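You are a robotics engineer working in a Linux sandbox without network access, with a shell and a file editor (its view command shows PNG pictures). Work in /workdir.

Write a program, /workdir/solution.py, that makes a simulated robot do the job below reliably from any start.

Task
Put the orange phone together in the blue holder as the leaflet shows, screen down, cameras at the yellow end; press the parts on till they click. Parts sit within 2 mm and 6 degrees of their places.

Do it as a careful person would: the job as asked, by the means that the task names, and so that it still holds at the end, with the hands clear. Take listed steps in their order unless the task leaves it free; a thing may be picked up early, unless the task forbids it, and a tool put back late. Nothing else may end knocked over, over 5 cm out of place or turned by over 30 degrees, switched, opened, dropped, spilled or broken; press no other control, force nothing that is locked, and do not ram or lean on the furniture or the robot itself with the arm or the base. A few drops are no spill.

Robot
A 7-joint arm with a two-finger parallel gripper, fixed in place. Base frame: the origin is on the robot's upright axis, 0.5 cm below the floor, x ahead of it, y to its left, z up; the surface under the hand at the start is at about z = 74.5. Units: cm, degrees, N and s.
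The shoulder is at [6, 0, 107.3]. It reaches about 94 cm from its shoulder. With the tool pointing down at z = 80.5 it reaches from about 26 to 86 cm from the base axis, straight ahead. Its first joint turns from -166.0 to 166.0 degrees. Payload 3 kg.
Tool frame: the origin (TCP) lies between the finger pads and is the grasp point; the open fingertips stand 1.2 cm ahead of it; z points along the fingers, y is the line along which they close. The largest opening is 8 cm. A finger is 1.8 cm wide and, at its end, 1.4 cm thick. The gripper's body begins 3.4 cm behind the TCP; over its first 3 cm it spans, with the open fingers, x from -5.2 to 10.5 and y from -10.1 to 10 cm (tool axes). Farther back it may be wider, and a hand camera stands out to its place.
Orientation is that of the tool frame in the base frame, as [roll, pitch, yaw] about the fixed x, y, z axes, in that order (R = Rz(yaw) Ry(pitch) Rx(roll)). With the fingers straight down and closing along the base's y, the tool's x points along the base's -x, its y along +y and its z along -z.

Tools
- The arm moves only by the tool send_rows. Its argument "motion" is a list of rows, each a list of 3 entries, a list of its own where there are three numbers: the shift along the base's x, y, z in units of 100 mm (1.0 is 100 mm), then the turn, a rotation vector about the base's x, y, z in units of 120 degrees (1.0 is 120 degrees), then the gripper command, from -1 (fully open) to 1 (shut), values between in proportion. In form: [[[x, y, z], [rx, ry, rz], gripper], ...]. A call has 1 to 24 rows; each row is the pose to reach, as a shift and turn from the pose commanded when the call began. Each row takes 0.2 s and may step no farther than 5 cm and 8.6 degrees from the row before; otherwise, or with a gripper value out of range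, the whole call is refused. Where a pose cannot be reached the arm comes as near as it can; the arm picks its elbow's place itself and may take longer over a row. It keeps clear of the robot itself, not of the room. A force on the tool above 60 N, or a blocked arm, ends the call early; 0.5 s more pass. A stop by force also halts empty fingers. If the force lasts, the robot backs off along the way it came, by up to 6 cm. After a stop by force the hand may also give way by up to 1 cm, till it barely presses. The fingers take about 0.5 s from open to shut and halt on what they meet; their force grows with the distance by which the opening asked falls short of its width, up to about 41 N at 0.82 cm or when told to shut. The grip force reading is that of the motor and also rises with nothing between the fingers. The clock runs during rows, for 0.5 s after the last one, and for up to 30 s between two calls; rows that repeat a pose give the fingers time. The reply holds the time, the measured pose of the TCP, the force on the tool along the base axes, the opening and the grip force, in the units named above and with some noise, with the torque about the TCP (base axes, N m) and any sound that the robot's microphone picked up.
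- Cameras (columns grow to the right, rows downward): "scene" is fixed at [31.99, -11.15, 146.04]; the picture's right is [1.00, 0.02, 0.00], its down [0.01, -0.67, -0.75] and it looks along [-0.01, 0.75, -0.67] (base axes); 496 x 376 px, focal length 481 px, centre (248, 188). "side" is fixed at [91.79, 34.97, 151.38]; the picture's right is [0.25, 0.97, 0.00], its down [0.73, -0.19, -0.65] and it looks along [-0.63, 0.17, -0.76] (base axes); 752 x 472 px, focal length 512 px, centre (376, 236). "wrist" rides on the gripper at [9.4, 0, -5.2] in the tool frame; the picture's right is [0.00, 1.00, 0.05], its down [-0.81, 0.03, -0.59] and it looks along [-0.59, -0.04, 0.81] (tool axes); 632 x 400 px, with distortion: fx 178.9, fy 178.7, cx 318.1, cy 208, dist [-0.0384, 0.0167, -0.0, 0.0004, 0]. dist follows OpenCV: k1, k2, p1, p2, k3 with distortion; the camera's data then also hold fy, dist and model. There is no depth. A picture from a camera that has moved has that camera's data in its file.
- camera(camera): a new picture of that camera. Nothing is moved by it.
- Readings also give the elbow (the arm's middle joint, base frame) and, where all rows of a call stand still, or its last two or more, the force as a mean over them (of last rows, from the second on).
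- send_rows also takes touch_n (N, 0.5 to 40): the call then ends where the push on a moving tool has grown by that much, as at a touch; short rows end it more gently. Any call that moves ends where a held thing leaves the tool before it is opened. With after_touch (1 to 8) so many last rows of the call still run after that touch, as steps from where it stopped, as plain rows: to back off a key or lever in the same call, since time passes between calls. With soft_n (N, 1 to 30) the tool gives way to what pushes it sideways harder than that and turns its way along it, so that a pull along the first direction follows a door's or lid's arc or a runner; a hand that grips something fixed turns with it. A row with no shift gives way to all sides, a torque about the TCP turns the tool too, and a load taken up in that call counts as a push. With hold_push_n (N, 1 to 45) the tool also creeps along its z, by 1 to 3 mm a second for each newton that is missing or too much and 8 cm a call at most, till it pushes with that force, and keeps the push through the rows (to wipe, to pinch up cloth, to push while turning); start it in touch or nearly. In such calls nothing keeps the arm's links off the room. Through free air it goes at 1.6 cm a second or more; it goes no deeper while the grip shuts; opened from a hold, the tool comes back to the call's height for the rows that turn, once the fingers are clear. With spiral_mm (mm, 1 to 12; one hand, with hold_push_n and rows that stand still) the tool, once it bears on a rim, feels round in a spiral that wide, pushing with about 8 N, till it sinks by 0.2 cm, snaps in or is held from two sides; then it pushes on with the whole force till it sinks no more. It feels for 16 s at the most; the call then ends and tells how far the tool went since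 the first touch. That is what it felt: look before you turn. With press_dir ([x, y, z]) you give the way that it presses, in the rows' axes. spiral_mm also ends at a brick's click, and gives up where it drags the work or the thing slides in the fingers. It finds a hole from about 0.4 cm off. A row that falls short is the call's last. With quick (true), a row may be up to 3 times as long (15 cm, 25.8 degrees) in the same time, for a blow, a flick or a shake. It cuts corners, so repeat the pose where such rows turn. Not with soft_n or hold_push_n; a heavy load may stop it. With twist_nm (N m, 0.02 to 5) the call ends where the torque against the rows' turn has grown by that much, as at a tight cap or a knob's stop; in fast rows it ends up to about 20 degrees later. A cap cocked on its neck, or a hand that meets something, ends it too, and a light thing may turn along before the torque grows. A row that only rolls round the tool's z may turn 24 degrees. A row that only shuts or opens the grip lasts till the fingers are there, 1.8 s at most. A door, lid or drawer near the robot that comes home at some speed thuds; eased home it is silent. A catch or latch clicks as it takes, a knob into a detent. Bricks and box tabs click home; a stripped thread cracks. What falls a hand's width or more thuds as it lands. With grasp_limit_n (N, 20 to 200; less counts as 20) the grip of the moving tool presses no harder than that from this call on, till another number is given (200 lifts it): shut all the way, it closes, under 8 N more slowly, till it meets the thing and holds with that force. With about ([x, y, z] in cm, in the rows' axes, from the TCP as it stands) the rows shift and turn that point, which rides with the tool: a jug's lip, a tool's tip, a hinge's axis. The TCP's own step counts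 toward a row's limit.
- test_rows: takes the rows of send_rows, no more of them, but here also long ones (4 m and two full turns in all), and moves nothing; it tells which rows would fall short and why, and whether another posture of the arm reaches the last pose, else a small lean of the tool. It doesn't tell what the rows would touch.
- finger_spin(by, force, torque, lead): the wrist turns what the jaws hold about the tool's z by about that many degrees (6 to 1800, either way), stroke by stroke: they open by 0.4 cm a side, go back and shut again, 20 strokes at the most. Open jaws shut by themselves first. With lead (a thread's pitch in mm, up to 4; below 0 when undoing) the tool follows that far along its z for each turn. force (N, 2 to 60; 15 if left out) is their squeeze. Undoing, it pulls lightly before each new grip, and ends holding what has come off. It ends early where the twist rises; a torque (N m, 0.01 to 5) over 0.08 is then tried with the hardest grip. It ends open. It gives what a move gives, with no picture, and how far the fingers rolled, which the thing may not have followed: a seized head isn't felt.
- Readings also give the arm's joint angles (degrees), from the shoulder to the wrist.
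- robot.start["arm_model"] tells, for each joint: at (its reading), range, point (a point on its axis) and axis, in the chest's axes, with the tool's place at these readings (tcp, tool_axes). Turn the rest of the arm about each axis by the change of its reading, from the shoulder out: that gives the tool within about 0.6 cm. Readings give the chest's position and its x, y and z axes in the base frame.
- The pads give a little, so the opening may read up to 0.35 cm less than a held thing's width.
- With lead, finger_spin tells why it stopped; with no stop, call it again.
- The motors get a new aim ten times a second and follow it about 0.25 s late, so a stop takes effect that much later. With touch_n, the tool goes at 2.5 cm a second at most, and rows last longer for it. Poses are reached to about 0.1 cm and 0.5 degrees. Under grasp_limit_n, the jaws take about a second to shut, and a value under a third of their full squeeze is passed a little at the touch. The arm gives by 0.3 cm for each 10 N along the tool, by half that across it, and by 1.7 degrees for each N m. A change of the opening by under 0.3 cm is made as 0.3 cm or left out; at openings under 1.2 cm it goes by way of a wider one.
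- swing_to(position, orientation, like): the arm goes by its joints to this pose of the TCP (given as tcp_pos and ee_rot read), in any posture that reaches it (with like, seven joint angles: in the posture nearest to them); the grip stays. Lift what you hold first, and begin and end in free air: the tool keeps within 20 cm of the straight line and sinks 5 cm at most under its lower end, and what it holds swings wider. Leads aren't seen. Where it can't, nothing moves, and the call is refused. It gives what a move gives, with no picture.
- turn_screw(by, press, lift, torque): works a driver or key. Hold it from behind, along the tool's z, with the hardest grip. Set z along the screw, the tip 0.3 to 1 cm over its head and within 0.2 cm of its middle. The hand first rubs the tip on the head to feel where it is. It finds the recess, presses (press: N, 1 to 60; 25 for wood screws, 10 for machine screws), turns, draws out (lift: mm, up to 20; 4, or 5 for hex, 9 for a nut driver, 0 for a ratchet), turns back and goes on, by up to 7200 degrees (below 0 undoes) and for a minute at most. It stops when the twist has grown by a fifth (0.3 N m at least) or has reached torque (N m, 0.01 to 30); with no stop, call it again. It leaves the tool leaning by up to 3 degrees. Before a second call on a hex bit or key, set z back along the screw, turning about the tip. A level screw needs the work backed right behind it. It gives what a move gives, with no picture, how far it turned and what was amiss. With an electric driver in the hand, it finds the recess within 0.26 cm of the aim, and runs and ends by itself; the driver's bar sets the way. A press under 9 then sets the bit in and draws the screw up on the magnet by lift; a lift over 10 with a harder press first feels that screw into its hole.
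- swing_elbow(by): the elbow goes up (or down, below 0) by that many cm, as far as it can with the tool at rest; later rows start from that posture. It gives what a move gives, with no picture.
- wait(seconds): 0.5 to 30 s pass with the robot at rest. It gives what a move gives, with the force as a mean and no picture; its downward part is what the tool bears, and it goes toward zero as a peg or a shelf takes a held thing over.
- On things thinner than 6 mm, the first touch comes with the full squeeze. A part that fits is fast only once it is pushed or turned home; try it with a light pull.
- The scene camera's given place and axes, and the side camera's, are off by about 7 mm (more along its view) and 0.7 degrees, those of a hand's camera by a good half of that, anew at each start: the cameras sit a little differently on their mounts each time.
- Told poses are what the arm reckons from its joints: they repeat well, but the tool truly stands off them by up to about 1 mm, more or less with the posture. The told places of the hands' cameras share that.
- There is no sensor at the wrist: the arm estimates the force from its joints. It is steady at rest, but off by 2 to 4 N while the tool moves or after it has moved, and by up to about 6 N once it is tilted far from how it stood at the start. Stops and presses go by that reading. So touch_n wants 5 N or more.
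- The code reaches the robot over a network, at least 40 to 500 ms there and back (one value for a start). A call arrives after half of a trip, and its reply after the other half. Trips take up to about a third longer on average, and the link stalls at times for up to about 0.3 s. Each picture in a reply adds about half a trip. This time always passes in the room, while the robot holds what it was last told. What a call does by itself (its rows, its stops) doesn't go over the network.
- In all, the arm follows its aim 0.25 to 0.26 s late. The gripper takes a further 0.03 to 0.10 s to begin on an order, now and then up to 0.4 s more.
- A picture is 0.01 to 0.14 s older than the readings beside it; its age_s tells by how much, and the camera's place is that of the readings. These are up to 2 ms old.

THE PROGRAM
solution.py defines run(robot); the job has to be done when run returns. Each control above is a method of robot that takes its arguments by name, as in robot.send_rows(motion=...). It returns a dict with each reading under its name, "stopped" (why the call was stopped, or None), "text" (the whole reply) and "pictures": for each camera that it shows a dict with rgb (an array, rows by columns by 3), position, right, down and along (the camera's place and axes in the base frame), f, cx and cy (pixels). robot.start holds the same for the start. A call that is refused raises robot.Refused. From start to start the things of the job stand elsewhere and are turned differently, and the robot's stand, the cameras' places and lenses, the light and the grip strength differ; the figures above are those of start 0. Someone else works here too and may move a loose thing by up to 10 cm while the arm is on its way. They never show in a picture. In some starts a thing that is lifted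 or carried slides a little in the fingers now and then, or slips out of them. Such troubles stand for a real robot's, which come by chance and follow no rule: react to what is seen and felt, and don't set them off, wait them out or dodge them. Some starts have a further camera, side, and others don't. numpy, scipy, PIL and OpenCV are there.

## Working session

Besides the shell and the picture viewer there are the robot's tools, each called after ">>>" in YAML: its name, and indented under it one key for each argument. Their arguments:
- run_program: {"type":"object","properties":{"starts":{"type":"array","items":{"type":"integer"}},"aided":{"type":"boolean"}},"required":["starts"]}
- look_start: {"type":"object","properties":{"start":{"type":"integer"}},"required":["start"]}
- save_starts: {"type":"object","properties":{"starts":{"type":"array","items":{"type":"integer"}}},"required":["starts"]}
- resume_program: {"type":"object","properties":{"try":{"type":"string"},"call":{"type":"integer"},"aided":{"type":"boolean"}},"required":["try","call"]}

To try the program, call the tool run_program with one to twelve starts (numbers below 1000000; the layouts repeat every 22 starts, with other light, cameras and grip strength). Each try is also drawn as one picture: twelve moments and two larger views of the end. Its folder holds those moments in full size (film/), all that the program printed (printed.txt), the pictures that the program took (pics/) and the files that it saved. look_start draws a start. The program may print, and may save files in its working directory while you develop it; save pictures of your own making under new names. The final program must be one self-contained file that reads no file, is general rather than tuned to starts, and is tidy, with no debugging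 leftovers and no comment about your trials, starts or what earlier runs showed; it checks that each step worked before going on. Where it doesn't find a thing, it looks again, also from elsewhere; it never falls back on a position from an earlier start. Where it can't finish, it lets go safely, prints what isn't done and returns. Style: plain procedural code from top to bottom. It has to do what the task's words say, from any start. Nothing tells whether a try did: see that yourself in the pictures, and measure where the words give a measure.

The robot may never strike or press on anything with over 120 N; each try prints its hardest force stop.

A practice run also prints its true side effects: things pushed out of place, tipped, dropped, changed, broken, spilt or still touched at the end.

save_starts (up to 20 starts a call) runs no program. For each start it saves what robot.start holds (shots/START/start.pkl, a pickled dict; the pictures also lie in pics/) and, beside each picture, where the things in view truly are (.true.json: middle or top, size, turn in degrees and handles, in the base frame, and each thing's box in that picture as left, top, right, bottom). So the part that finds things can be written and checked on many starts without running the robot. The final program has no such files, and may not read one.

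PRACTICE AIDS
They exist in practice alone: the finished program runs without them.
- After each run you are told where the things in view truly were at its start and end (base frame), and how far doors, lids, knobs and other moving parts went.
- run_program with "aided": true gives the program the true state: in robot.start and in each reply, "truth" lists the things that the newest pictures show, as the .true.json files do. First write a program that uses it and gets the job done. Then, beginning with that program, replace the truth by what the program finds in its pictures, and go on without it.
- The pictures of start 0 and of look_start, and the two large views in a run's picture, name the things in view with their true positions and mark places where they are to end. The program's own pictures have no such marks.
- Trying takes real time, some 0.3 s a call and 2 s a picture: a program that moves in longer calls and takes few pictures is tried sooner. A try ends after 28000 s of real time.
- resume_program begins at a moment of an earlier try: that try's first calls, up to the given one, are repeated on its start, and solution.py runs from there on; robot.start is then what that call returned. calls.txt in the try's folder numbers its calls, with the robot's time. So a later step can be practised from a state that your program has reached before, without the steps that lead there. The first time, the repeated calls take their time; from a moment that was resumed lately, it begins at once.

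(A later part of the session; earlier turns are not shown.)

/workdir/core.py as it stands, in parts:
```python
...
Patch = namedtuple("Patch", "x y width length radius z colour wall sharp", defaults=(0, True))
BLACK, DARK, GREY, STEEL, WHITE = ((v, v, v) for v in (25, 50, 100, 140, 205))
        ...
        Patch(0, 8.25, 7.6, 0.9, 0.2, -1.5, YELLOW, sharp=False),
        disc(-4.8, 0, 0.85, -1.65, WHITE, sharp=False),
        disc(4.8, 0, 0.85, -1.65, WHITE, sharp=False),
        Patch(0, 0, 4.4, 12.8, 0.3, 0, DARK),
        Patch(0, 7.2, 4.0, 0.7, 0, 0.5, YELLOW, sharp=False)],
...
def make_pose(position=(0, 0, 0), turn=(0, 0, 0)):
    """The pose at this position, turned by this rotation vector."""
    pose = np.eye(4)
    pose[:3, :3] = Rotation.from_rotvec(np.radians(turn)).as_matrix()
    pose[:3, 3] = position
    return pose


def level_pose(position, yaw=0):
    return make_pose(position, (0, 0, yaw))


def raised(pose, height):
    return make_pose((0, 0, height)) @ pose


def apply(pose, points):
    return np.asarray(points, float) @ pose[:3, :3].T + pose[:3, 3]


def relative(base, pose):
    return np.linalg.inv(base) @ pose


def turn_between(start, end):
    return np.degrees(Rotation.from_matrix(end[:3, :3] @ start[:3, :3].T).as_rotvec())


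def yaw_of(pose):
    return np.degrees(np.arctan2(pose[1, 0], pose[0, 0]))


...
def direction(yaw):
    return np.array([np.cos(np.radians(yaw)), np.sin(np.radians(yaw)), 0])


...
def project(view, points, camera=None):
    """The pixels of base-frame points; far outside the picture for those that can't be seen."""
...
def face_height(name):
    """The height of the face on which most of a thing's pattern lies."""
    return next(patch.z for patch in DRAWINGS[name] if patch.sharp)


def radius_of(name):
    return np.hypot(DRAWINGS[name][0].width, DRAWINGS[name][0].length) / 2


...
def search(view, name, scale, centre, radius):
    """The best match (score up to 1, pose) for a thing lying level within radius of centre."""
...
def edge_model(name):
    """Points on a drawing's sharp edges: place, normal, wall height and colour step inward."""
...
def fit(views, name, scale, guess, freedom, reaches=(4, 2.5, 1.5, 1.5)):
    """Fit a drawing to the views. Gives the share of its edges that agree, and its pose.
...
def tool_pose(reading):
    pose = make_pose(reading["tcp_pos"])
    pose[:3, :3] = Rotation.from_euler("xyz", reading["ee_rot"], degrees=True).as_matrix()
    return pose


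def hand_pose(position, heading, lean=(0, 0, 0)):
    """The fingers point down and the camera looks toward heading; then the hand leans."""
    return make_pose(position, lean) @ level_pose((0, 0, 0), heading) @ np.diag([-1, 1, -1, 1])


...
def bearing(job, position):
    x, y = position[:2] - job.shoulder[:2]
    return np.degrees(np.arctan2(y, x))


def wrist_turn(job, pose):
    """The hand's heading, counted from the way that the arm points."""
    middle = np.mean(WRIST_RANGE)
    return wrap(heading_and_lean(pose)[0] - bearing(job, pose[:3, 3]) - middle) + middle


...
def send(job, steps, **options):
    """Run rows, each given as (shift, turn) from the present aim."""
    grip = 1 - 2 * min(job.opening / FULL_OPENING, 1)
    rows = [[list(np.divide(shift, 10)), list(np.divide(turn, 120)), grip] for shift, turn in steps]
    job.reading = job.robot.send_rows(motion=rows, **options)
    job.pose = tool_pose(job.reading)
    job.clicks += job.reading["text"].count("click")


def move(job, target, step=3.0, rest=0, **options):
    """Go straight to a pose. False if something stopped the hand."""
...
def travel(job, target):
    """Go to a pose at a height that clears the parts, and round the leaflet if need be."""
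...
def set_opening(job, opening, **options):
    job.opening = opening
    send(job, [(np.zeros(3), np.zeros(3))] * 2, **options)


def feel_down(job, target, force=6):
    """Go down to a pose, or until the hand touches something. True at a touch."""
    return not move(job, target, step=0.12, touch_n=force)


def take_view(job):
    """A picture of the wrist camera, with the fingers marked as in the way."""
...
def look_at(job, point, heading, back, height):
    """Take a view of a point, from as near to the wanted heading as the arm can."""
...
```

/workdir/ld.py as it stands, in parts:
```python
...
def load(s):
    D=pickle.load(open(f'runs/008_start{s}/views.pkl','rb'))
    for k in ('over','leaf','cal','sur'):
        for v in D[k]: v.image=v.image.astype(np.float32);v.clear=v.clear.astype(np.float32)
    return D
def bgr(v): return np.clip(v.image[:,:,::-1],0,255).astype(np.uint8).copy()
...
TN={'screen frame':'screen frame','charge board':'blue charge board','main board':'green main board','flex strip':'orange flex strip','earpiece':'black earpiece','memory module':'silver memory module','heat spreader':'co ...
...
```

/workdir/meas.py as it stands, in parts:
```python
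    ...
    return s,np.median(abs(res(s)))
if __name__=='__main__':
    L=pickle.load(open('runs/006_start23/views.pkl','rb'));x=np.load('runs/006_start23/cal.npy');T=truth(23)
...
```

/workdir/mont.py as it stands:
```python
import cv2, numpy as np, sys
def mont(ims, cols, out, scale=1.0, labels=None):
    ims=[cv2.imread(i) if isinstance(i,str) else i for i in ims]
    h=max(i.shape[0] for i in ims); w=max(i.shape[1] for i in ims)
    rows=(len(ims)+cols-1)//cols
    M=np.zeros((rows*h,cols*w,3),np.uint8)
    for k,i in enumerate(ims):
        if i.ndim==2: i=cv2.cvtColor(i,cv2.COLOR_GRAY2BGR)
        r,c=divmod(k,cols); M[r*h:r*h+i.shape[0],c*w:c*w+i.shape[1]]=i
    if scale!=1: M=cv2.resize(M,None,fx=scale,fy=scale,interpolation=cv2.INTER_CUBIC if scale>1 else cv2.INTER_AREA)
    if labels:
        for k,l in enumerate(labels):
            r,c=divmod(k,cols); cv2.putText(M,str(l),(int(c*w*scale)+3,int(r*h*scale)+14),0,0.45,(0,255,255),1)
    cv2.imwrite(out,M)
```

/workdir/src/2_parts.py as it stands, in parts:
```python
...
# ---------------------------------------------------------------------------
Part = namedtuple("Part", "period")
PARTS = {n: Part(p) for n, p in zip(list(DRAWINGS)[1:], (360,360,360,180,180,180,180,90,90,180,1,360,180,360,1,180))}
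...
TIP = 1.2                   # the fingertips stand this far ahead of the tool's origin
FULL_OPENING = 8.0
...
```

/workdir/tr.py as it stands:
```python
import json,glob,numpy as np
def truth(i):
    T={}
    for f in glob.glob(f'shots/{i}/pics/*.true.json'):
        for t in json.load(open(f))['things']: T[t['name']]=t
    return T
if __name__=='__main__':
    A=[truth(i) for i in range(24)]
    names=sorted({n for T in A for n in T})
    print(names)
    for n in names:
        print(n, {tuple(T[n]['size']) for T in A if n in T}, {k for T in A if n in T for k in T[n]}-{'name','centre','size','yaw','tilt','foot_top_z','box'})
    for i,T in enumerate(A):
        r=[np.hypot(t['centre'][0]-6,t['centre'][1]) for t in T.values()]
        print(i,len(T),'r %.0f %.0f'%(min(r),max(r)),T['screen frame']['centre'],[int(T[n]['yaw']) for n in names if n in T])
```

View /workdir/v/a.png

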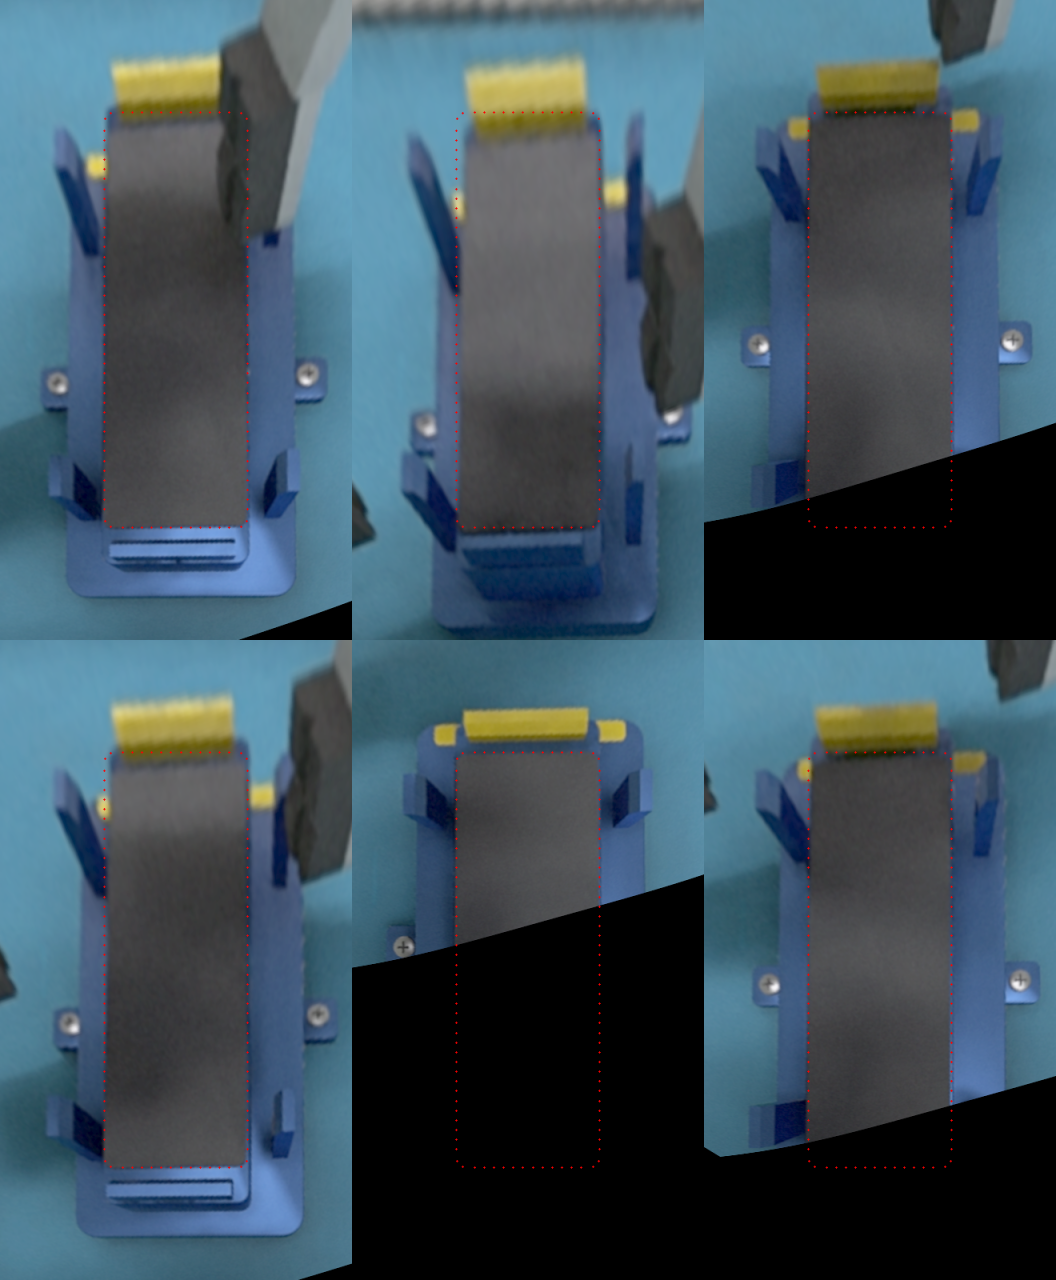

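```bash
cd /workdir && python - <<'E'
import re
s=open('src/2_parts.py').read()
a=s.index('Part = namedtuple');b=s.index('\n# ----',a)
s=s[:a]+'''# The parts in the order of the leaflet. seat: the place on the host. period: the turn after
# which the part is the same again. grip: where the fingertips go, and the direction (0 is x) and
# the width across which they close. presses: the spots on which the part is pressed home.

Part = namedtuple("Part", "host seat period grip across width presses")

PARTS = {
    "screen frame": Part("holder", (0, 0, 0), 360, (0, -0.6, -0.4), 0, 6.0, []),
    "charge board": Part("screen frame", (0, -5.47, 0.4), 360, (0, -0.2, 0.05), 0, 5.4,
                         [(0, 0, 0.57)]),
    "main board": Part("screen frame", (0, 4.37, 0.4), 360, (0, -0.9, 0.03), 0, 5.4,
                       [(0, -0.5, 0.38)]),
    "flex strip": Part("screen frame", (0, -1.125, 0.4), 180, (0, 3.65, 0.42), 0, 1.2,
                       [(0, 3.65, 0.75), (0, -3.65, 0.75)]),
    "earpiece": Part("main board", (1.68, 1.22, 0.24), 180, (0, 0, 0.18), 0, 1.5, [(0, 0, 0.46)]),
    "memory module": Part("main board", (1.415, -0.5, 0.24), 180, (0, 0, 0.18), 0, 1.6,
                          [(0, 0, 0.4)]),
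    "heat spreader": Part("main board", (-1.11, -0.5, 0.24), 180, (-0.5, 0, 0.15), 90, 1.4,
                          [(-0.4, 0, 0.3)]),
    "small camera": Part("main board", (-0.15, 1.22, 0.24), 90, (-0.2, 0, 0.25), 90, 1.1,
                         [(0, 0, 0.6)]),
    "large camera": Part("main board", (-1.72, 1.22, 0.24), 90, (-0.1, 0, 0.25), 90, 1.3,
                         [(0, 0, 0.6)]),
    "loudspeaker": Part("charge board", (1.56, -0.28, 0.24), 180, (0.1, 0, 0.18), 90, 1.4,
                        [(0, 0, 0.52)]),
    "vibration motor": Part("charge board", (-1.525, -0.27, 0.24), 1, (-0.1, 0, 0.18), 90, 1.2,
                            [(0, 0, 0.45)]),
    "battery": Part("screen frame", (0, -1.15, 0.5), 360, (0, 0, 0.1), 0, 5.2, [(0, 0, 0.56)]),
    "charging coil": Part("battery", (0, 0, 0.2), 180, (0, 0, 0.0), 0, 5.56, [(0, 0, 0.44)]),
    "back shell": Part("screen frame", (0, 0, 0.4), 360, (0, 0, 0.2), 0, 6.0, [(0, 0, 1.15)]),
    "fingerprint reader": Part("back shell", (0, 2.55, 1.0), 1, (0, 0, 0.18), 0, 1.4,
                               [(0, 0, 0.4)]),
    "lens cover": Part("back shell", (-0.99, 5.52, 1.0), 180, (0, 0, 0.18), 0, 3.5,
                       [(0, 0, 0.42)]),
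}
'''+s[b:]
open('src/2_parts.py','w').write(s)
s=open('src/1_head.py').read()
s=s.replace("Patch(0, 0, 4.4, 12.8, 0.3, 0, DARK)","Patch(0, 0, 4.45, 12.85, 0.3, 0, DARK)").replace("4.8, 0, 0.85, -1.65","4.85, 0, 0.8, -1.8")
open('src/1_head.py','w').write(s)
E
cat > exl.py <<'E'

import pickle
LOG=[]
def keep(tag,v,**k):
    LOG.append(dict(tag=tag,view=SimpleNamespace(**dict(vars(v),image=np.clip(v.image,0,255).astype(np.uint8),clear=v.clear>0)),**k))
def snd(job):
    t=job.reading['text'];return ' | '.join(l for l in t.split('\n') if not l.split(':')[0] in ('t','tcp_pos','ee_rot','contact_force','moment','opening','grasp_force','joint angles','elbow','chest position','chest axes','mean force') and not l.startswith('joints allow'))
def mk(robot):
    start = robot.start
    job = SimpleNamespace(robot=robot, reading=start, pose=tool_pose(start), opening=FULL_OPENING, clicks=0,
        shoulder=np.array([6,0,107.3]), leaflet=None,
        correction=make_pose([-0.004,0.337,0.213],[0.01,0.15,-0.26]), white_balance=np.float32([1,1,1]), travel_height=80.5, scale=1.012,
        poses={'holder':level_pose((65.33,21.79,75.5),-88.85)})
    return job
TRU=%s
def close_view(job,name,pose,heading):
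    r=radius_of(name)*job.scale
    return look_at(job,pose[:3,3]+(0,0,face_height(name)),heading,2+.8*r,8+.4*r)
def measure(job,name,pose,heads,fr=(.3,.3,.3,.3,.3,5)):
    job.opening=8
    V=[close_view(job,name,pose,h) for h in heads]
    q,P=fit(V,name,job.scale,pose,np.array(fr))
    for v in V: keep('m '+name,v,name=name,pose=P)
    return q,P
def pick(job,name,sgn=1):
    part=PARTS[name];s=job.scale;x,y,yaw=TRU[name];P=level_pose((x,y,74.8 if name!='back shell' else 74.6),yaw)
    def grasp(P): return hand_pose(apply(P,np.multiply(part.grip,s))+(0,0,TIP),yaw_of(P)+90+sgn*part.across)
    P=min((P@level_pose((0,0,0),a) for a in range(0,360,max(part.period,30))),key=lambda P:abs(wrist_turn(job,grasp(P))))
    h=yaw_of(P)+90+sgn*part.across
    q,P=measure(job,name,P,[h+(90 if wrist_turn(job,grasp(P))<45 else -90),h])
    G=grasp(P);job.opening=min(8,part.width*s+1.2)
    travel(job,raised(G,2));move(job,G,1,rest=2)
    set_opening(job,0)
    held=relative(job.pose,P);print(name,'fit %%.2f'%%q,'off',((job.pose-G)[:3,3]*10).round(1),'open',job.reading['opening'],'/ %%.2f'%%(part.width*s),job.reading['grasp_force'])
    nom=relative(G,P);nom[[0,2],3]=held[[0,2],3]
    move(job,raised(G,4),1,rest=1)
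    v=take_view(job);q,Q=fit([v],name,s,job.pose@nom,np.array([.2,.2,.02,2,2,3]));d=relative(job.pose@nom,Q);keep('h '+name,v,name=name,pose=Q)
    print('  in hand %%.2f'%%q,(d[:3,3]*10).round(2),turn_between(np.eye(4),d).round(1),job.reading['opening'],snd(job))
    return nom
def push(job,fmax,inward=.5):
    p0=job.pose[:3,3].copy();u=direction(bearing(job,p0));c=job.clicks;aim=np.zeros(3);o=''
    for k in range(20):
        d=-.15*(np.array([0,0,1])+inward*u);aim+=d
        send(job,[(d,np.zeros(3))]*2);F=np.array(job.reading['contact_force']);e=(job.pose[:3,3]-p0)*10
        o+=' [%%.0f,%%.0f|%%.1f,%%.1f]'%%(F[2],F@u,e[2],e@u)+snd(job)
        if job.clicks>c or F[2]>fmax or job.reading['stopped']: break
    print('  push',o)
    send(job,[(-aim*a,np.zeros(3)) for a in (.5,1,1)])
    return job.clicks>c
def place(job,name,held,fmax=35):
    part=PARTS[name];s=job.scale;H=job.poses[part.host];S=H@make_pose(np.multiply(part.seat,s))
    G=S@np.linalg.inv(held)
    travel(job,raised(G,1.2));v=take_view(job);keep('p '+name,v,name=name,pose=job.pose@held)
    t=feel_down(job,raised(G,-.3));print('  touch',t,((job.pose-G)[:3,3]*10).round(1),job.reading['contact_force'],snd(job))
    ok=push(job,fmax) if fmax else False
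    v=take_view(job);keep('q '+name,v,name=name,pose=S)
    set_opening(job,part.width*s+.35);print('  rel',job.reading['contact_force'],snd(job));move(job,raised(job.pose,3),1,rest=1)
    h=yaw_of(S)+90
    q,P=measure(job,name,S,[h,h+80],(.3,.3,.3,3,3,5));d=relative(H,P);job.poses[name]=level_pose(P[:3,3],yaw_of(P))
    print('  seated %%.2f'%%q,(d[:3,3]/s).round(3),turn_between(np.eye(4),d).round(1),'abs',P[:3,3].round(3),round(yaw_of(P),2))
    return ok
E
python - <<'E'
from ld import *
T=truth(23);s=open('exl.py').read()%repr({n:T[t]['centre'][:2]+[T[t]['yaw']] for n,t in TN.items()});open('exl2.py','w').write(s)
E
cat > ex2.py <<'E'
def run(robot):
    job=mk(robot)
    try:
        for n in ['screen frame','charge board','main board']:
            place(job,n,pick(job,n),10 if n=='screen frame' else 35)
    finally: pickle.dump(LOG,open('log.pkl','wb'))
E
cat src/[1-5]*.py > core.py; cat core.py exl2.py ex2.py > solution.py
```

```text
(no output)
```

>>> run_program:
  starts: [23]
  aided: true

```text
start 23: the program ran to its end; ended at 148 s after 122 calls; force stops 0; side effects: none; picture: runs/009_start23/film.png
truly, at the start (base frame, cm): screen frame middle [64.8, 5.9, 75.2], turned -82.0 degrees; orange flex strip middle [51.4, 39.6, 75.1], turned 99.0 degrees; green main board middle [47.6, 32.5, 75.0], turned -108.0 degrees; blue charge board middle [57.1, 34.7, 75.1], turned 101.0 degrees; black earpiece middle [44.8, 43.7, 75.0], turned 99.0 degrees; silver memory module middle [43.9, 48.9, 75.0], turned 99.0 degrees; copper heat spreader middle [43.1, 53.9, 74.9], turned -81.0 degrees; large black camera middle [54.8, 56.2, 75.1], turned 111.0 degrees; small gold camera middle [49.7, 49.9, 75.1], turned 99.0 degrees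; round vibration motor middle [48.8, 55.1, 75.0], turned 99.0 degrees; white loudspeaker middle [56.4, 45.6, 75.0], turned 99.0 degrees; yellow-edged battery middle [62.0, -6.1, 75.1], turned 98.0 degrees; charging coil middle [71.3, -5.4, 75.0], turned -71.0 degrees; orange back shell middle [67.3, -15.5, 75.2], turned -79.0 degrees; lens cover middle [55.5, 51.4, 75.0], turned 116.0 degrees; round fingerprint reader middle [50.7, 44.7, 75.0], turned -75.0 degrees
truly, at the end (base frame, cm): screen frame middle [65.4, 21.8, 75.8], turned -89.0 degrees; orange flex strip middle [51.4, 39.6, 75.1], turned 99.0 degrees; green main board middle [69.7, 21.9, 76.1], turned -89.0 degrees; blue charge board middle [60.0, 21.7, 76.2], turned -89.0 degrees; black earpiece middle [44.8, 43.7, 75.0], turned 99.0 degrees; silver memory module middle [43.9, 48.9, 75.0], turned 99.0 degrees; copper heat spreader middle [43.1, 53.9, 74.9], turned -81.0 degrees; large black camera middle [54.8, 56.2, 75.1], turned 111.0 degrees; small gold camera middle [49.7, 49.9, 75.1], turned 99.0 degrees; round vibration motor middle [48.8, 55.1, 75.0], turned 99.0 degrees; white loudspeaker middle [56.4, 45.6, 75.0], turned 99.0 degrees; yellow-edged battery middle [62.0, -6.1, 75.1], turned 98.0 degrees; charging coil middle [71.3, -5.4, 75.0], turned -71.0 degrees; orange back shell middle [67.3, -15.5, 75.2], turned -79.0 degrees; lens cover middle [55.5, 51.4, 75.0], turned 116.0 degrees; round fingerprint reader middle [50.7, 44.7, 75.0], turned -75.0 degrees
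screen frame fit 0.86 off [ 1.2 -0.7  4.8] open 5.96 / 6.07 43.0
  in hand 0.81 [-0.19 -0.29  0.18] [-0.6  1.7  0.4] 5.96 
  touch True [ 0.2  0.5 -0.2] [-0.4, -0.5, 2.3] stopped in row 13: the force on the tool changed by as much as was asked; the commanded pose now lies on the row's line, as far along as the tool got
  push  [3,1|0.0,0.0] [6,1|-1.0,-0.1] [8,3|-1.0,-0.3] [9,4|-1.0,-0.4] [13,4|-1.1,-0.5]
  rel [0.6, -0.9, 1.8] 
  seated 0.83 [-0.004  0.082 -0.18 ] [-1.1 -1.2 -0. ] abs [65.413 21.795 75.318] -88.87
charge board fit 0.81 off [0.4 0.6 0.2] open 5.38 / 5.46 42.8
  in hand 0.75 [-0.28  1.03  0.06] [ 0.2  0.1 -0.1] 5.38 
  touch True [1. 0. 2.] [0.1, -0.8, 0.5] stopped in row 12: the force on the tool changed by as much as was asked; the commanded pose now lies on the row's line, as far along as the tool got
  push  [4,0|0.0,-0.6] [6,0|-0.1,-0.6] [7,2|-0.2,-0.9] [12,1|-0.3,-0.9] [13,4|-0.3,-1.0] [17,2|-0.4,-1.1] [19,4|-0.3,-1.4] [22,6|-0.4,-1.5] [24,5|-0.4,-1.5] [28,7|-0.5,-1.6] [30,6|-0.5,-1.6] [33,8|-0.5,-1.6] [34,9|-0.6,-1.6] [36,8|-0.6,-1.6]
  rel [0.1, -0.8, 1.0] 
  seated 0.71 [ 0.015 -5.475  0.593] [ 0.6 -0.9 -0.5] abs [59.873 21.671 75.918] -89.38
main board fit 0.77 off [-0.5 -0.  -0. ] open 5.38 / 5.46 43.1
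  in hand 0.85 [0.19 0.82 0.03] [ 0.9 -0.8 -0.5] 5.38 
  touch True [ 0.1 -0.1  5.5] [-0.3, -0.4, 1.7] stopped in row 9: the force on the tool changed by as much as was asked; the commanded pose now lies on the row's line, as far along as the tool got
  push  [5,1|-0.1,-0.1] [6,1|-0.1,-0.1] [8,2|-0.1,-0.6] [12,2|-0.2,-0.9] [7,2|-0.8,-1.5] [6,4|-4.9,-2.4]heard: snap [10,4|-4.9,-2.4] [11,5|-5.0,-2.5] [13,5|-5.0,-2.5] [16,4|-5.0,-2.5] [21,5|-5.0,-2.5] [21,4|-5.1,-2.5] [26,6|-5.1,-2.5] [25,6|-5.1,-2.5] [29,9|-5.0,-2.6] [30,8|-5.0,-2.6] [32,12|-5.0,-2.6] [34,12|-5.0,-2.7] [38,12|-5.0,-2.7]
  rel [-0.6, -0.1, 1.7] 
  seated 0.73 [-0.027  4.175  0.606] [-0.2 -0.3 -0.3] abs [69.636 21.906 75.931] -89.16
```

```bash
cd /workdir && cat > sl.py <<'E'
import sys
from ld import *
def loadlog(d):
    L=pickle.load(open(d+'/log.pkl','rb'))
    for l in L:
        if 'view' in l: v=l['view'];v.image=v.image.astype(np.float32);v.clear=v.clear.astype(np.float32)
    return L
def crop(l,size=400,draw=True,R=None):
    v=l['view'];P=l['pose'];n=l['name'];s=l.get('scale',1.012);r=R or max(radius_of(n)*1.1,2.2)
    c=project(v,apply(P,(0,0,face_height(n))));d=np.linalg.norm(P[:3,3]-v.pose[:3,3]);h=r/d*v.focal[0]*1.15;k=size/2/h
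    M=np.array([[k,0,size/2-k*c[0]],[0,k,size/2-k*c[1]]])
    im=cv2.warpAffine(np.uint8(255*(bgr(v)/255.)**.75),M,(size,size),flags=cv2.INTER_CUBIC)
    if draw:
        for p in project(v,apply(P,edge_model(n)[0]*s))@M[:,:2].T+M[:,2]: cv2.circle(im,(int(p[0]*16),int(p[1]*16)),8,(255,0,255),-1,cv2.LINE_AA,4)
    return im
if __name__=='__main__':
    L=loadlog(sys.argv[1]);pat=sys.argv[2] if len(sys.argv)>2 else ''
    import re
    L=[(i,l) for i,l in enumerate(L) if 'view' in l and re.search(pat,l['tag'])]
    if len(sys.argv)>3: L=eval('L['+sys.argv[3]+']')
    cols=3 if len(L)<=6 else 4 if len(L)<=12 else 6 if len(L)<=24 else 7
    mont([crop(l,1260//cols) for i,l in L],cols,'v/a.png',1,[f"{i} {l['tag']}" for i,l in L])
E
python sl.py runs/009_start23; head -20 runs/009_start23/calls.txt | cut -c1-250
```

```text
1 3.4 s send_rows
2 3.5 s camera
3 6.8 s send_rows
4 6.9 s camera
5 8.1 s send_rows
6 9.3 s send_rows
7 10.7 s send_rows
8 12.0 s send_rows
9 13.6 s send_rows
10 13.7 s camera
11 14.8 s send_rows
12 16.9 s send_rows
13 17.9 s send_rows
14 18.1 s camera
15 21.7 s send_rows
16 22.8 s send_rows
17 23.8 s send_rows
18 24.8 s send_rows
19 25.8 s send_rows
20 26.9 s send_rows
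```

View /workdir/v/a.png

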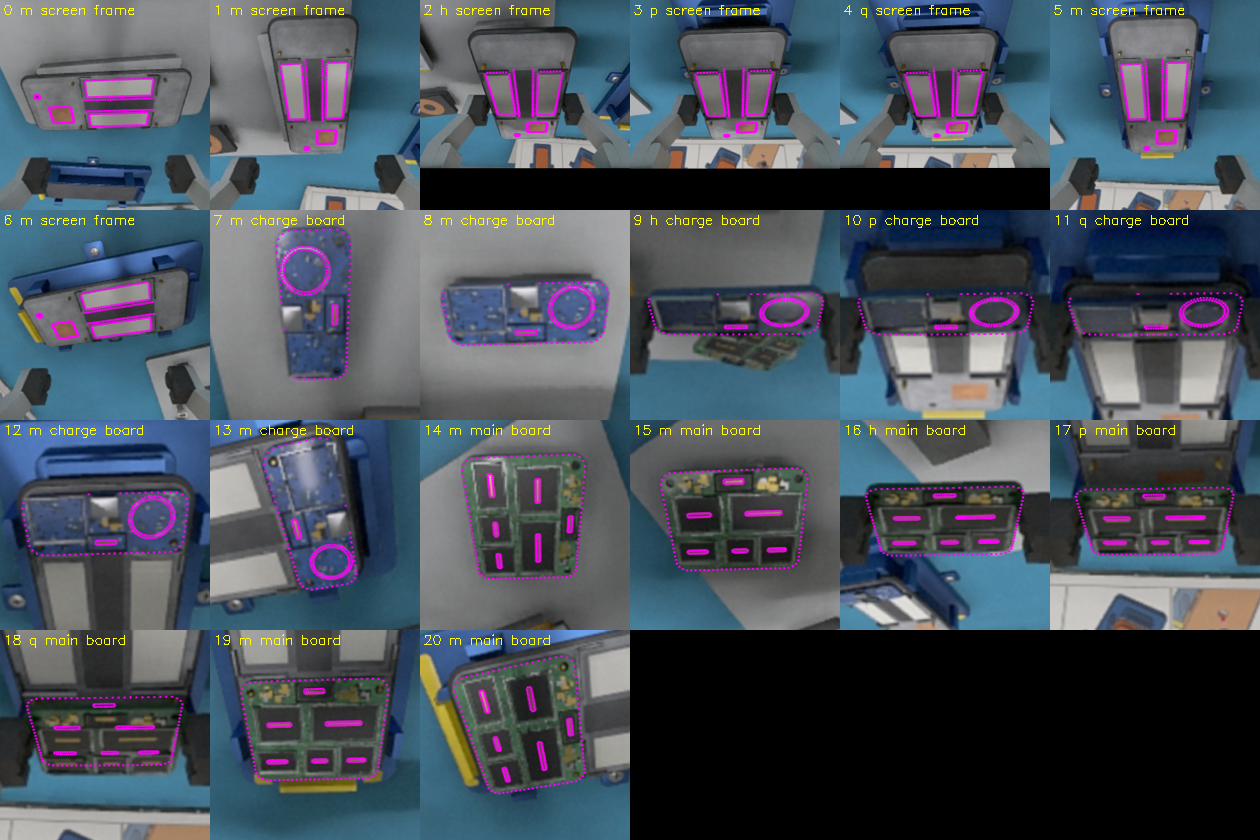

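```bash
cd /workdir && python - <<'E'
s=open('src/2_parts.py').read()
s=s.replace("(0, -0.6, -0.4)","(0, -0.6, 0.06)").replace("(0, -5.47, 0.4)","(0, -5.47, 0.59)").replace("(0, 4.37, 0.4)","(0, 4.18, 0.59)").replace("(0, -1.125, 0.4)","(0, -1.22, 0.59)").replace("(0, -1.15, 0.5)","(0, -1.22, 0.65)")
open('src/2_parts.py','w').write(s)
s=open('src/5_motion.py').read()
s=s.replace('job.reading["text"].count("click")','sum(job.reading["text"].count(sound) for sound in ("snap", "click"))')
open('src/5_motion.py','w').write(s)
s=open('exl2.py').read()
s=s.replace("t=job.reading['text'];","t=job.reading['text'].replace('the force on the tool changed by as much as was asked; the commanded pose now lies on the row\\'s line, as far along as the tool got','T');")
s+='''
def press(job,name,fmax=40):
    P=job.poses[name];job.opening=0
    for spot in PARTS[name].presses:
        G=hand_pose(apply(P,np.multiply(spot,job.scale))+(0,0,TIP),yaw_of(job.poses['holder'])+90)
        travel(job,raised(G,.8));t=feel_down(job,raised(G,-.4));print('  ptouch',name,t,((job.pose-G)[:3,3]*10).round(1),snd(job))
        push(job,fmax);keep('r '+name,take_view(job),name=name,pose=P);move(job,raised(G,1.5),1)
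    h=yaw_of(job.poses['holder'])+90;H=job.poses[PARTS[name].host]
    q,P=measure(job,name,P,[h,h+80],(.3,.3,.3,3,3,5));d=relative(H,P);job.poses[name]=level_pose(P[:3,3],yaw_of(P))
    print('  seated %.2f'%q,(d[:3,3]/job.scale).round(3),turn_between(np.eye(4),d).round(1),'abs',P[:3,3].round(3),round(yaw_of(P),2))
'''
open('exl2.py','w').write(s)
E
cat > ex2.py <<'E'
def run(robot):
    job=mk(robot)
    job.poses.update({'screen frame':level_pose((65.413,21.795,75.318),-88.87),'charge board':level_pose((59.873,21.671,75.918),-89.38),'main board':level_pose((69.636,21.906,75.931),-89.16)})
    try:
        press(job,'charge board')
        for n in ['flex strip','earpiece','memory module','heat spreader']:
            if not place(job,n,pick(job,n),25) or n=='flex strip': press(job,n)
    finally: pickle.dump(LOG,open('log.pkl','wb'))
E
cat src/[1-5]*.py > core.py; cat core.py exl2.py ex2.py > solution.py
```

```text
(no output)
```

>>> resume_program:
  try: "009_start23"
  call: 122
  aided: true

```text
start 23: the program ran to its end; ended at 472 s after 267 calls; force stops 1, the hardest at 60 N; side effects: none; picture: runs/010_start23/film.png
truly, at the start (base frame, cm): screen frame middle [64.8, 5.9, 75.2], turned -82.0 degrees; orange flex strip middle [51.4, 39.6, 75.1], turned 99.0 degrees; green main board middle [47.6, 32.5, 75.0], turned -108.0 degrees; blue charge board middle [57.1, 34.7, 75.1], turned 101.0 degrees; black earpiece middle [44.8, 43.7, 75.0], turned 99.0 degrees; silver memory module middle [43.9, 48.9, 75.0], turned 99.0 degrees; copper heat spreader middle [43.1, 53.9, 74.9], turned -81.0 degrees; large black camera middle [54.8, 56.2, 75.1], turned 111.0 degrees; small gold camera middle [49.7, 49.9, 75.1],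 turned 99.0 degrees; round vibration motor middle [48.8, 55.1, 75.0], turned 99.0 degrees; white loudspeaker middle [56.4, 45.6, 75.0], turned 99.0 degrees; yellow-edged battery middle [62.0, -6.1, 75.1], turned 98.0 degrees; charging coil middle [71.3, -5.4, 75.0], turned -71.0 degrees; orange back shell middle [67.3, -15.5, 75.2], turned -79.0 degrees; lens cover middle [55.5, 51.4, 75.0], turned 116.0 degrees; round fingerprint reader middle [50.7, 44.7, 75.0], turned -75.0 degrees
truly, at the end (base frame, cm): screen frame middle [65.3, 21.8, 75.8], turned -89.0 degrees; orange flex strip middle [64.2, 21.8, 76.2], turned 92.0 degrees; green main board middle [69.6, 21.9, 76.0], turned -89.0 degrees; blue charge board middle [59.9, 21.7, 76.1], turned -89.0 degrees; black earpiece middle [70.9, 20.3, 76.3], turned 91.0 degrees; silver memory module middle [69.2, 20.5, 76.3], turned 91.0 degrees; copper heat spreader middle [69.1, 23.0, 76.2], turned -89.0 degrees; large black camera middle [54.8, 56.2, 75.1], turned 111.0 degrees; small gold camera middle [49.7, 49.9, 75.1], turned 99.0 degrees; round vibration motor middle [48.8, 55.1, 75.0], turned 99.0 degrees; white loudspeaker middle [56.4, 45.6, 75.0], turned 99.0 degrees; yellow-edged battery middle [62.0, -6.1, 75.1], turned 98.0 degrees; charging coil middle [71.3, -5.4, 75.0], turned -71.0 degrees; orange back shell middle [67.3, -15.5, 75.2], turned -79.0 degrees; lens cover middle [55.5, 51.4, 75.0], turned 116.0 degrees; round fingerprint reader middle [50.7, 44.7, 75.0], turned -75.0 degrees
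so far: 1, the hardest at 60 N [10,1|-0.3,-0.2]stops so far: 1, the hardest at 60 N [11,1|-0.4,-0.4]stops so far: 1, the hardest at 60 N [14,1|-0.5,-0.5]stops so far: 1, the hardest at 60 N [15,2|-0.5,-0.5]stops so far: 1, the hardest at 60 N [18,2|-0.6,-0.7]stops so far: 1, the hardest at 60 N [20,3|-0.6,-0.7]stops so far: 1, the hardest at 60 N [23,4|-0.7,-0.8]stops so far: 1, the hardest at 60 N [23,8|-0.7,-0.9]stops so far: 1, the hardest at 60 N [27,6|-0.7,-0.9]stops so far: 1, the hardest at 60 N [28,9|-0.8,-1.0]stops so far: 1, the hardest at 60 N [29,9|-0.8,-1.0]stops so far: 1, the hardest at 60 N [33,9|-0.8,-1.0]stops so far: 1, the hardest at 60 N [34,9|-0.4,-1.0]stops so far: 1, the hardest at 60 N [38,10|-0.3,-1.2]stops so far: 1, the hardest at 60 N [40,9|-0.4,-1.5]stops so far: 1, the hardest at 60 N [42,9|-0.4,-1.5]stops so far: 1, the hardest at 60 N
  seated 0.60 [1.764 1.216 0.183] [-5.8 -8.6 -0. ] abs [70.893 20.139 76.116] -88.74
memory module fit 0.82 off [ 0.1 -0.2  0.7] open 1.49 / 1.62 43.5
  in hand 0.87 [-0.15  0.61  0.02] [-1.7 -0.2  0.4] 1.49 stops so far: 1, the hardest at 60 N
  touch False [ 0.7 -0.  -0.1] [-1.7, -1.2, 5.0] stops so far: 1, the hardest at 60 N
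  push  [8,-3|-0.1,0.1]stops so far: 1, the hardest at 60 N [10,-2|-0.1,-0.0]stops so far: 1, the hardest at 60 N [13,-2|-0.2,-0.2]stops so far: 1, the hardest at 60 N [14,-1|-0.2,-0.3]stops so far: 1, the hardest at 60 N [18,-1|-0.3,-0.5]stops so far: 1, the hardest at 60 N [19,-0|-0.4,-0.9]stops so far: 1, the hardest at 60 N [21,1|-0.4,-1.3]stops so far: 1, the hardest at 60 N [24,-0|-0.6,-1.3]stops so far: 1, the hardest at 60 N [25,4|-2.0,-1.2]heard: snap | stops so far: 1, the hardest at 60 N
  rel [-0.3, -0.6, 3.3] stops so far: 1, the hardest at 60 N
  seated 0.74 [ 1.342 -0.445  0.08 ] [0.2 1.1 0.7] abs [69.206 20.541 76.012] -88.46
heat spreader fit 0.83 off [-0.2 -0.1 -0.6] open 1.3 / 1.42 42.8
  in hand 1.00 [-0.2  -0.01 -0.01] [-0.  -1.3 -0.1] 1.3 stops so far: 1, the hardest at 60 N
  touch True [0.6 0.2 0.6] [-1.5, -0.4, 2.2] stops so far: 1, the hardest at 60 N | stopped in row 13: T
  push  [4,0|0.1,-0.8]stops so far: 1, the hardest at 60 N [6,1|0.0,-1.0]stops so far: 1, the hardest at 60 N [9,0|-0.2,-1.0]stops so far: 1, the hardest at 60 N [9,4|-0.8,-1.0]heard: snap | stops so far: 1, the hardest at 60 N
  rel [-0.7, 0.5, 0.7] stops so far: 1, the hardest at 60 N
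  seated 0.72 [-1.101 -0.57   0.426] [-1.5 -7.8 -0.7] abs [69.042 23.012 76.362] -89.77
```

```bash
cd /workdir && sed 's/stops so far: 1, the hardest at 60 N//g' runs/010_start23/printed.txt | head -22 | cut -c1-520; python sl.py runs/010_start23 '' 2:26; sed -i "s/and not l.startswith('joints allow')/and not l.startswith(('joints allow','stops so far'))/" exl2.py
```

```text
  ptouch charge board True [0.1 0.2 0.4] stopped in row 10: T
  push  [5,-2|-0.1,0.1] [6,-1|-0.1,-0.5] [7,0|-0.2,-0.4] [11,0|-0.2,-0.4] [13,1|0.0,-0.6] [17,1|-0.1,-0.9] [18,1|-0.1,-0.9] [22,3|-0.4,-1.1] [23,5|-0.9,-1.5] [1,-1|-1.0,-1.3]heard: snap |  | stopped in row 2: the force on the tool passed its limit at 60 N (the readings are from after the stop); the commanded pose is now the measured one
  seated 0.73 [-0.089 -5.348  0.389] [1.  1.8 0.3] abs [60.    21.779 75.712] -88.55
flex strip fit 0.72 off [-0.1  0.9  0.2] open 1.12 / 1.21 43.3
  in hand 0.78 [ 0.47 -0.55  0.84] [-2.5  1.5  1.1] 1.12 
  touch True [-0.7  0.2  1.3] [0.5, 0.1, 0.9]  | stopped in row 13: T
  push  [4,0|-0.3,-0.3] [5,1|-0.8,-0.4] [6,1|-1.2,-0.4] [8,2|-1.3,-0.7] [8,2|-1.4,-1.2] [15,-0|-1.5,-1.3] [15,1|-1.6,-1.5] [21,1|-1.6,-1.7] [20,1|-1.7,-1.7] [20,4|-1.9,-2.1] [24,3|-2.3,-2.3] [26,4|-2.3,-2.6]
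  rel [0.3, 0.3, 0.2] 
  seated 0.74 [ 0.087 -1.319  0.728] [-1.1  1.  -0.2] abs [64.08  21.681 76.055] -89.05
  ptouch flex strip True [ 1.1  0.2 -1.4]  | stopped in row 11: T
  push  [5,0|-0.2,-0.8] [6,1|-0.3,-0.9] [8,3|-0.8,-1.0] [11,3|-0.8,-1.0] [12,4|-0.8,-1.1] [15,4|-0.9,-1.1] [17,6|-0.9,-1.1] [18,7|-0.9,-1.3] [22,7|-1.0,-1.4] [23,6|-1.0,-1.4] [26,8|-1.0,-1.4] [28,7|-1.1,-1.5] [30,11|-1.3,-1.2]heard: snap | 
  ptouch flex strip True [-0.3 -0.3 -2.3]  | stopped in row 10: T
  push  [4,-1|0.0,0.0] [7,1|-0.1,-0.1] [9,3|-0.1,-0.2] [12,2|-0.1,-0.2] [14,3|-0.1,-0.2] [18,4|-0.2,-0.3] [19,4|-0.2,-0.3] [23,5|-0.3,-0.4] [24,5|-0.3,-0.4] [28,5|-0.4,-0.5] [30,7|-0.4,-0.5] [31,7|-0.4,-0.5] [35,8|-0.5,-0.4] [38,9|-0.6,-0.4] [40,8|-0.6,-0.4]
  seated 0.74 [ 0.027 -1.265  0.465] [-0.6 -1.1  0.2] abs [64.134 21.742 75.788] -88.69
earpiece fit 0.91 off [-0.3  0.1  0.5] open 1.39 / 1.52 43.7
  in hand 1.00 [ 0.04  0.59 -0.07] [-0.8  0.2 -0.2] 1.39 
  touch True [ 0.4  0.1 -0.4] [-1.2, 0.7, 1.7] heard: snap |  | stopped in row 13: T
  push  [2,2|-0.5,-0.8] [4,3|-0.6,-0.8] [7,4|-0.7,-0.9] [8,5|-0.7,-0.9] [10,6|-0.8,-0.9] [13,4|-0.8,-0.9] [14,7|-0.9,-1.0] [18,5|-0.9,-1.0] [18,8|-1.0,-1.1] [22,6|-1.0,-1.0] [23,9|-1.0,-0.9] [26,10|-1.0,-1.0]
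  rel [1.6, 0.3, 0.9] 
  seated 0.69 [1.687 1.151 0.199] [-3.3  0.5  1. ] abs [70.825 20.216 76.133] -88.19
  ptouch earpiece True [-0.7  0.5 -0.2]  | stopped in row 10: T
  push  [4,-2|-0.1,0.2] [5,1|-0.2,0.1] [7,0|-0.3,-0.0] [10,1|-0.3,-0.2] [11,1|-0.4,-0.4] [14,1|-0.5,-0.5] [15,2|-0.5,-0.5] [18,2|-0.6,-0.7] [20,3|-0.6,-0.7] [23,4|-0.7,-0.8] [23,8|-0.7,-0.9] [27,6|-0.7,-0.9] [28,9|-0.8,-1.0] [29,9|-0.8,-1.0] [33,9|-0.8,-1.0] [34,9|-0.4,-1.0] [38,10|-0.3,-1.2] [40,9|-0.4,-1.5] [42,9|-0.4,-1.5]
```

View /workdir/v/a.png

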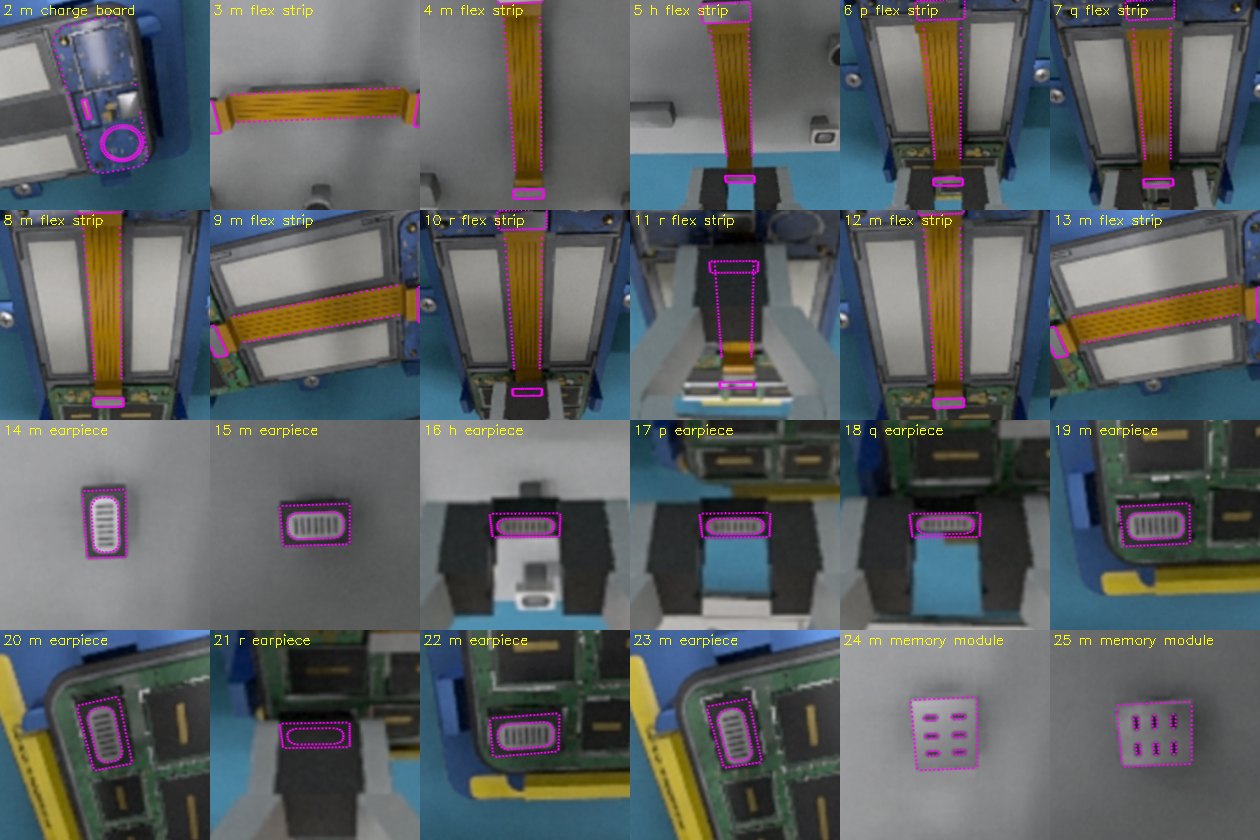

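```bash
cd /workdir && python - <<'E'
s=open('src/2_parts.py').read()
s=s.replace("(0, -5.47, 0.59)","(0, -5.35, 0.4)").replace("(0, 4.18, 0.59)","(0, 4.25, 0.4)").replace("(0, -1.22, 0.59)","(0, -1.12, 0.4)").replace("(0, -1.22, 0.65)","(0, -1.1, 0.5)")
open('src/2_parts.py','w').write(s)
s=open('exl2.py').read()
s=s.replace("t=feel_down(job,raised(G,-.3));","c=job.clicks;t=feel_down(job,raised(G,-.3));").replace("ok=push(job,fmax) if fmax else False","ok=job.clicks>c or push(job,fmax)")
s=s.replace("[h,h+80],(.3,.3,.3,3,3,5)","[h,h+85,h-85],(.3,.3,.3,.5,.5,5)").replace("if not l.split(':')[0]","if l and not l.split(':')[0]")
open('exl2.py','w').write(s)
E
cat > ex2.py <<'E'
def run(robot):
    job=mk(robot)
    job.poses.update({'screen frame':level_pose((65.33,21.79,75.43),-88.87),'charge board':level_pose((59.92,21.70,75.84),-88.87),'main board':level_pose((69.63,21.89,75.84),-88.87)})
    try:
        for n in ['small camera','large camera','loudspeaker','vibration motor','battery']:
            if not place(job,n,pick(job,n),25): press(job,n)
    finally: pickle.dump(LOG,open('log.pkl','wb'))
E
cat src/[1-5]*.py > core.py; cat core.py exl2.py ex2.py > solution.py; tail -2 runs/010_start23/calls.txt; head -2 runs/010_start23/calls.txt
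```

```text
388 472.0 s send_rows
389 472.1 s camera
1 3.4 s send_rows
2 3.5 s camera
```

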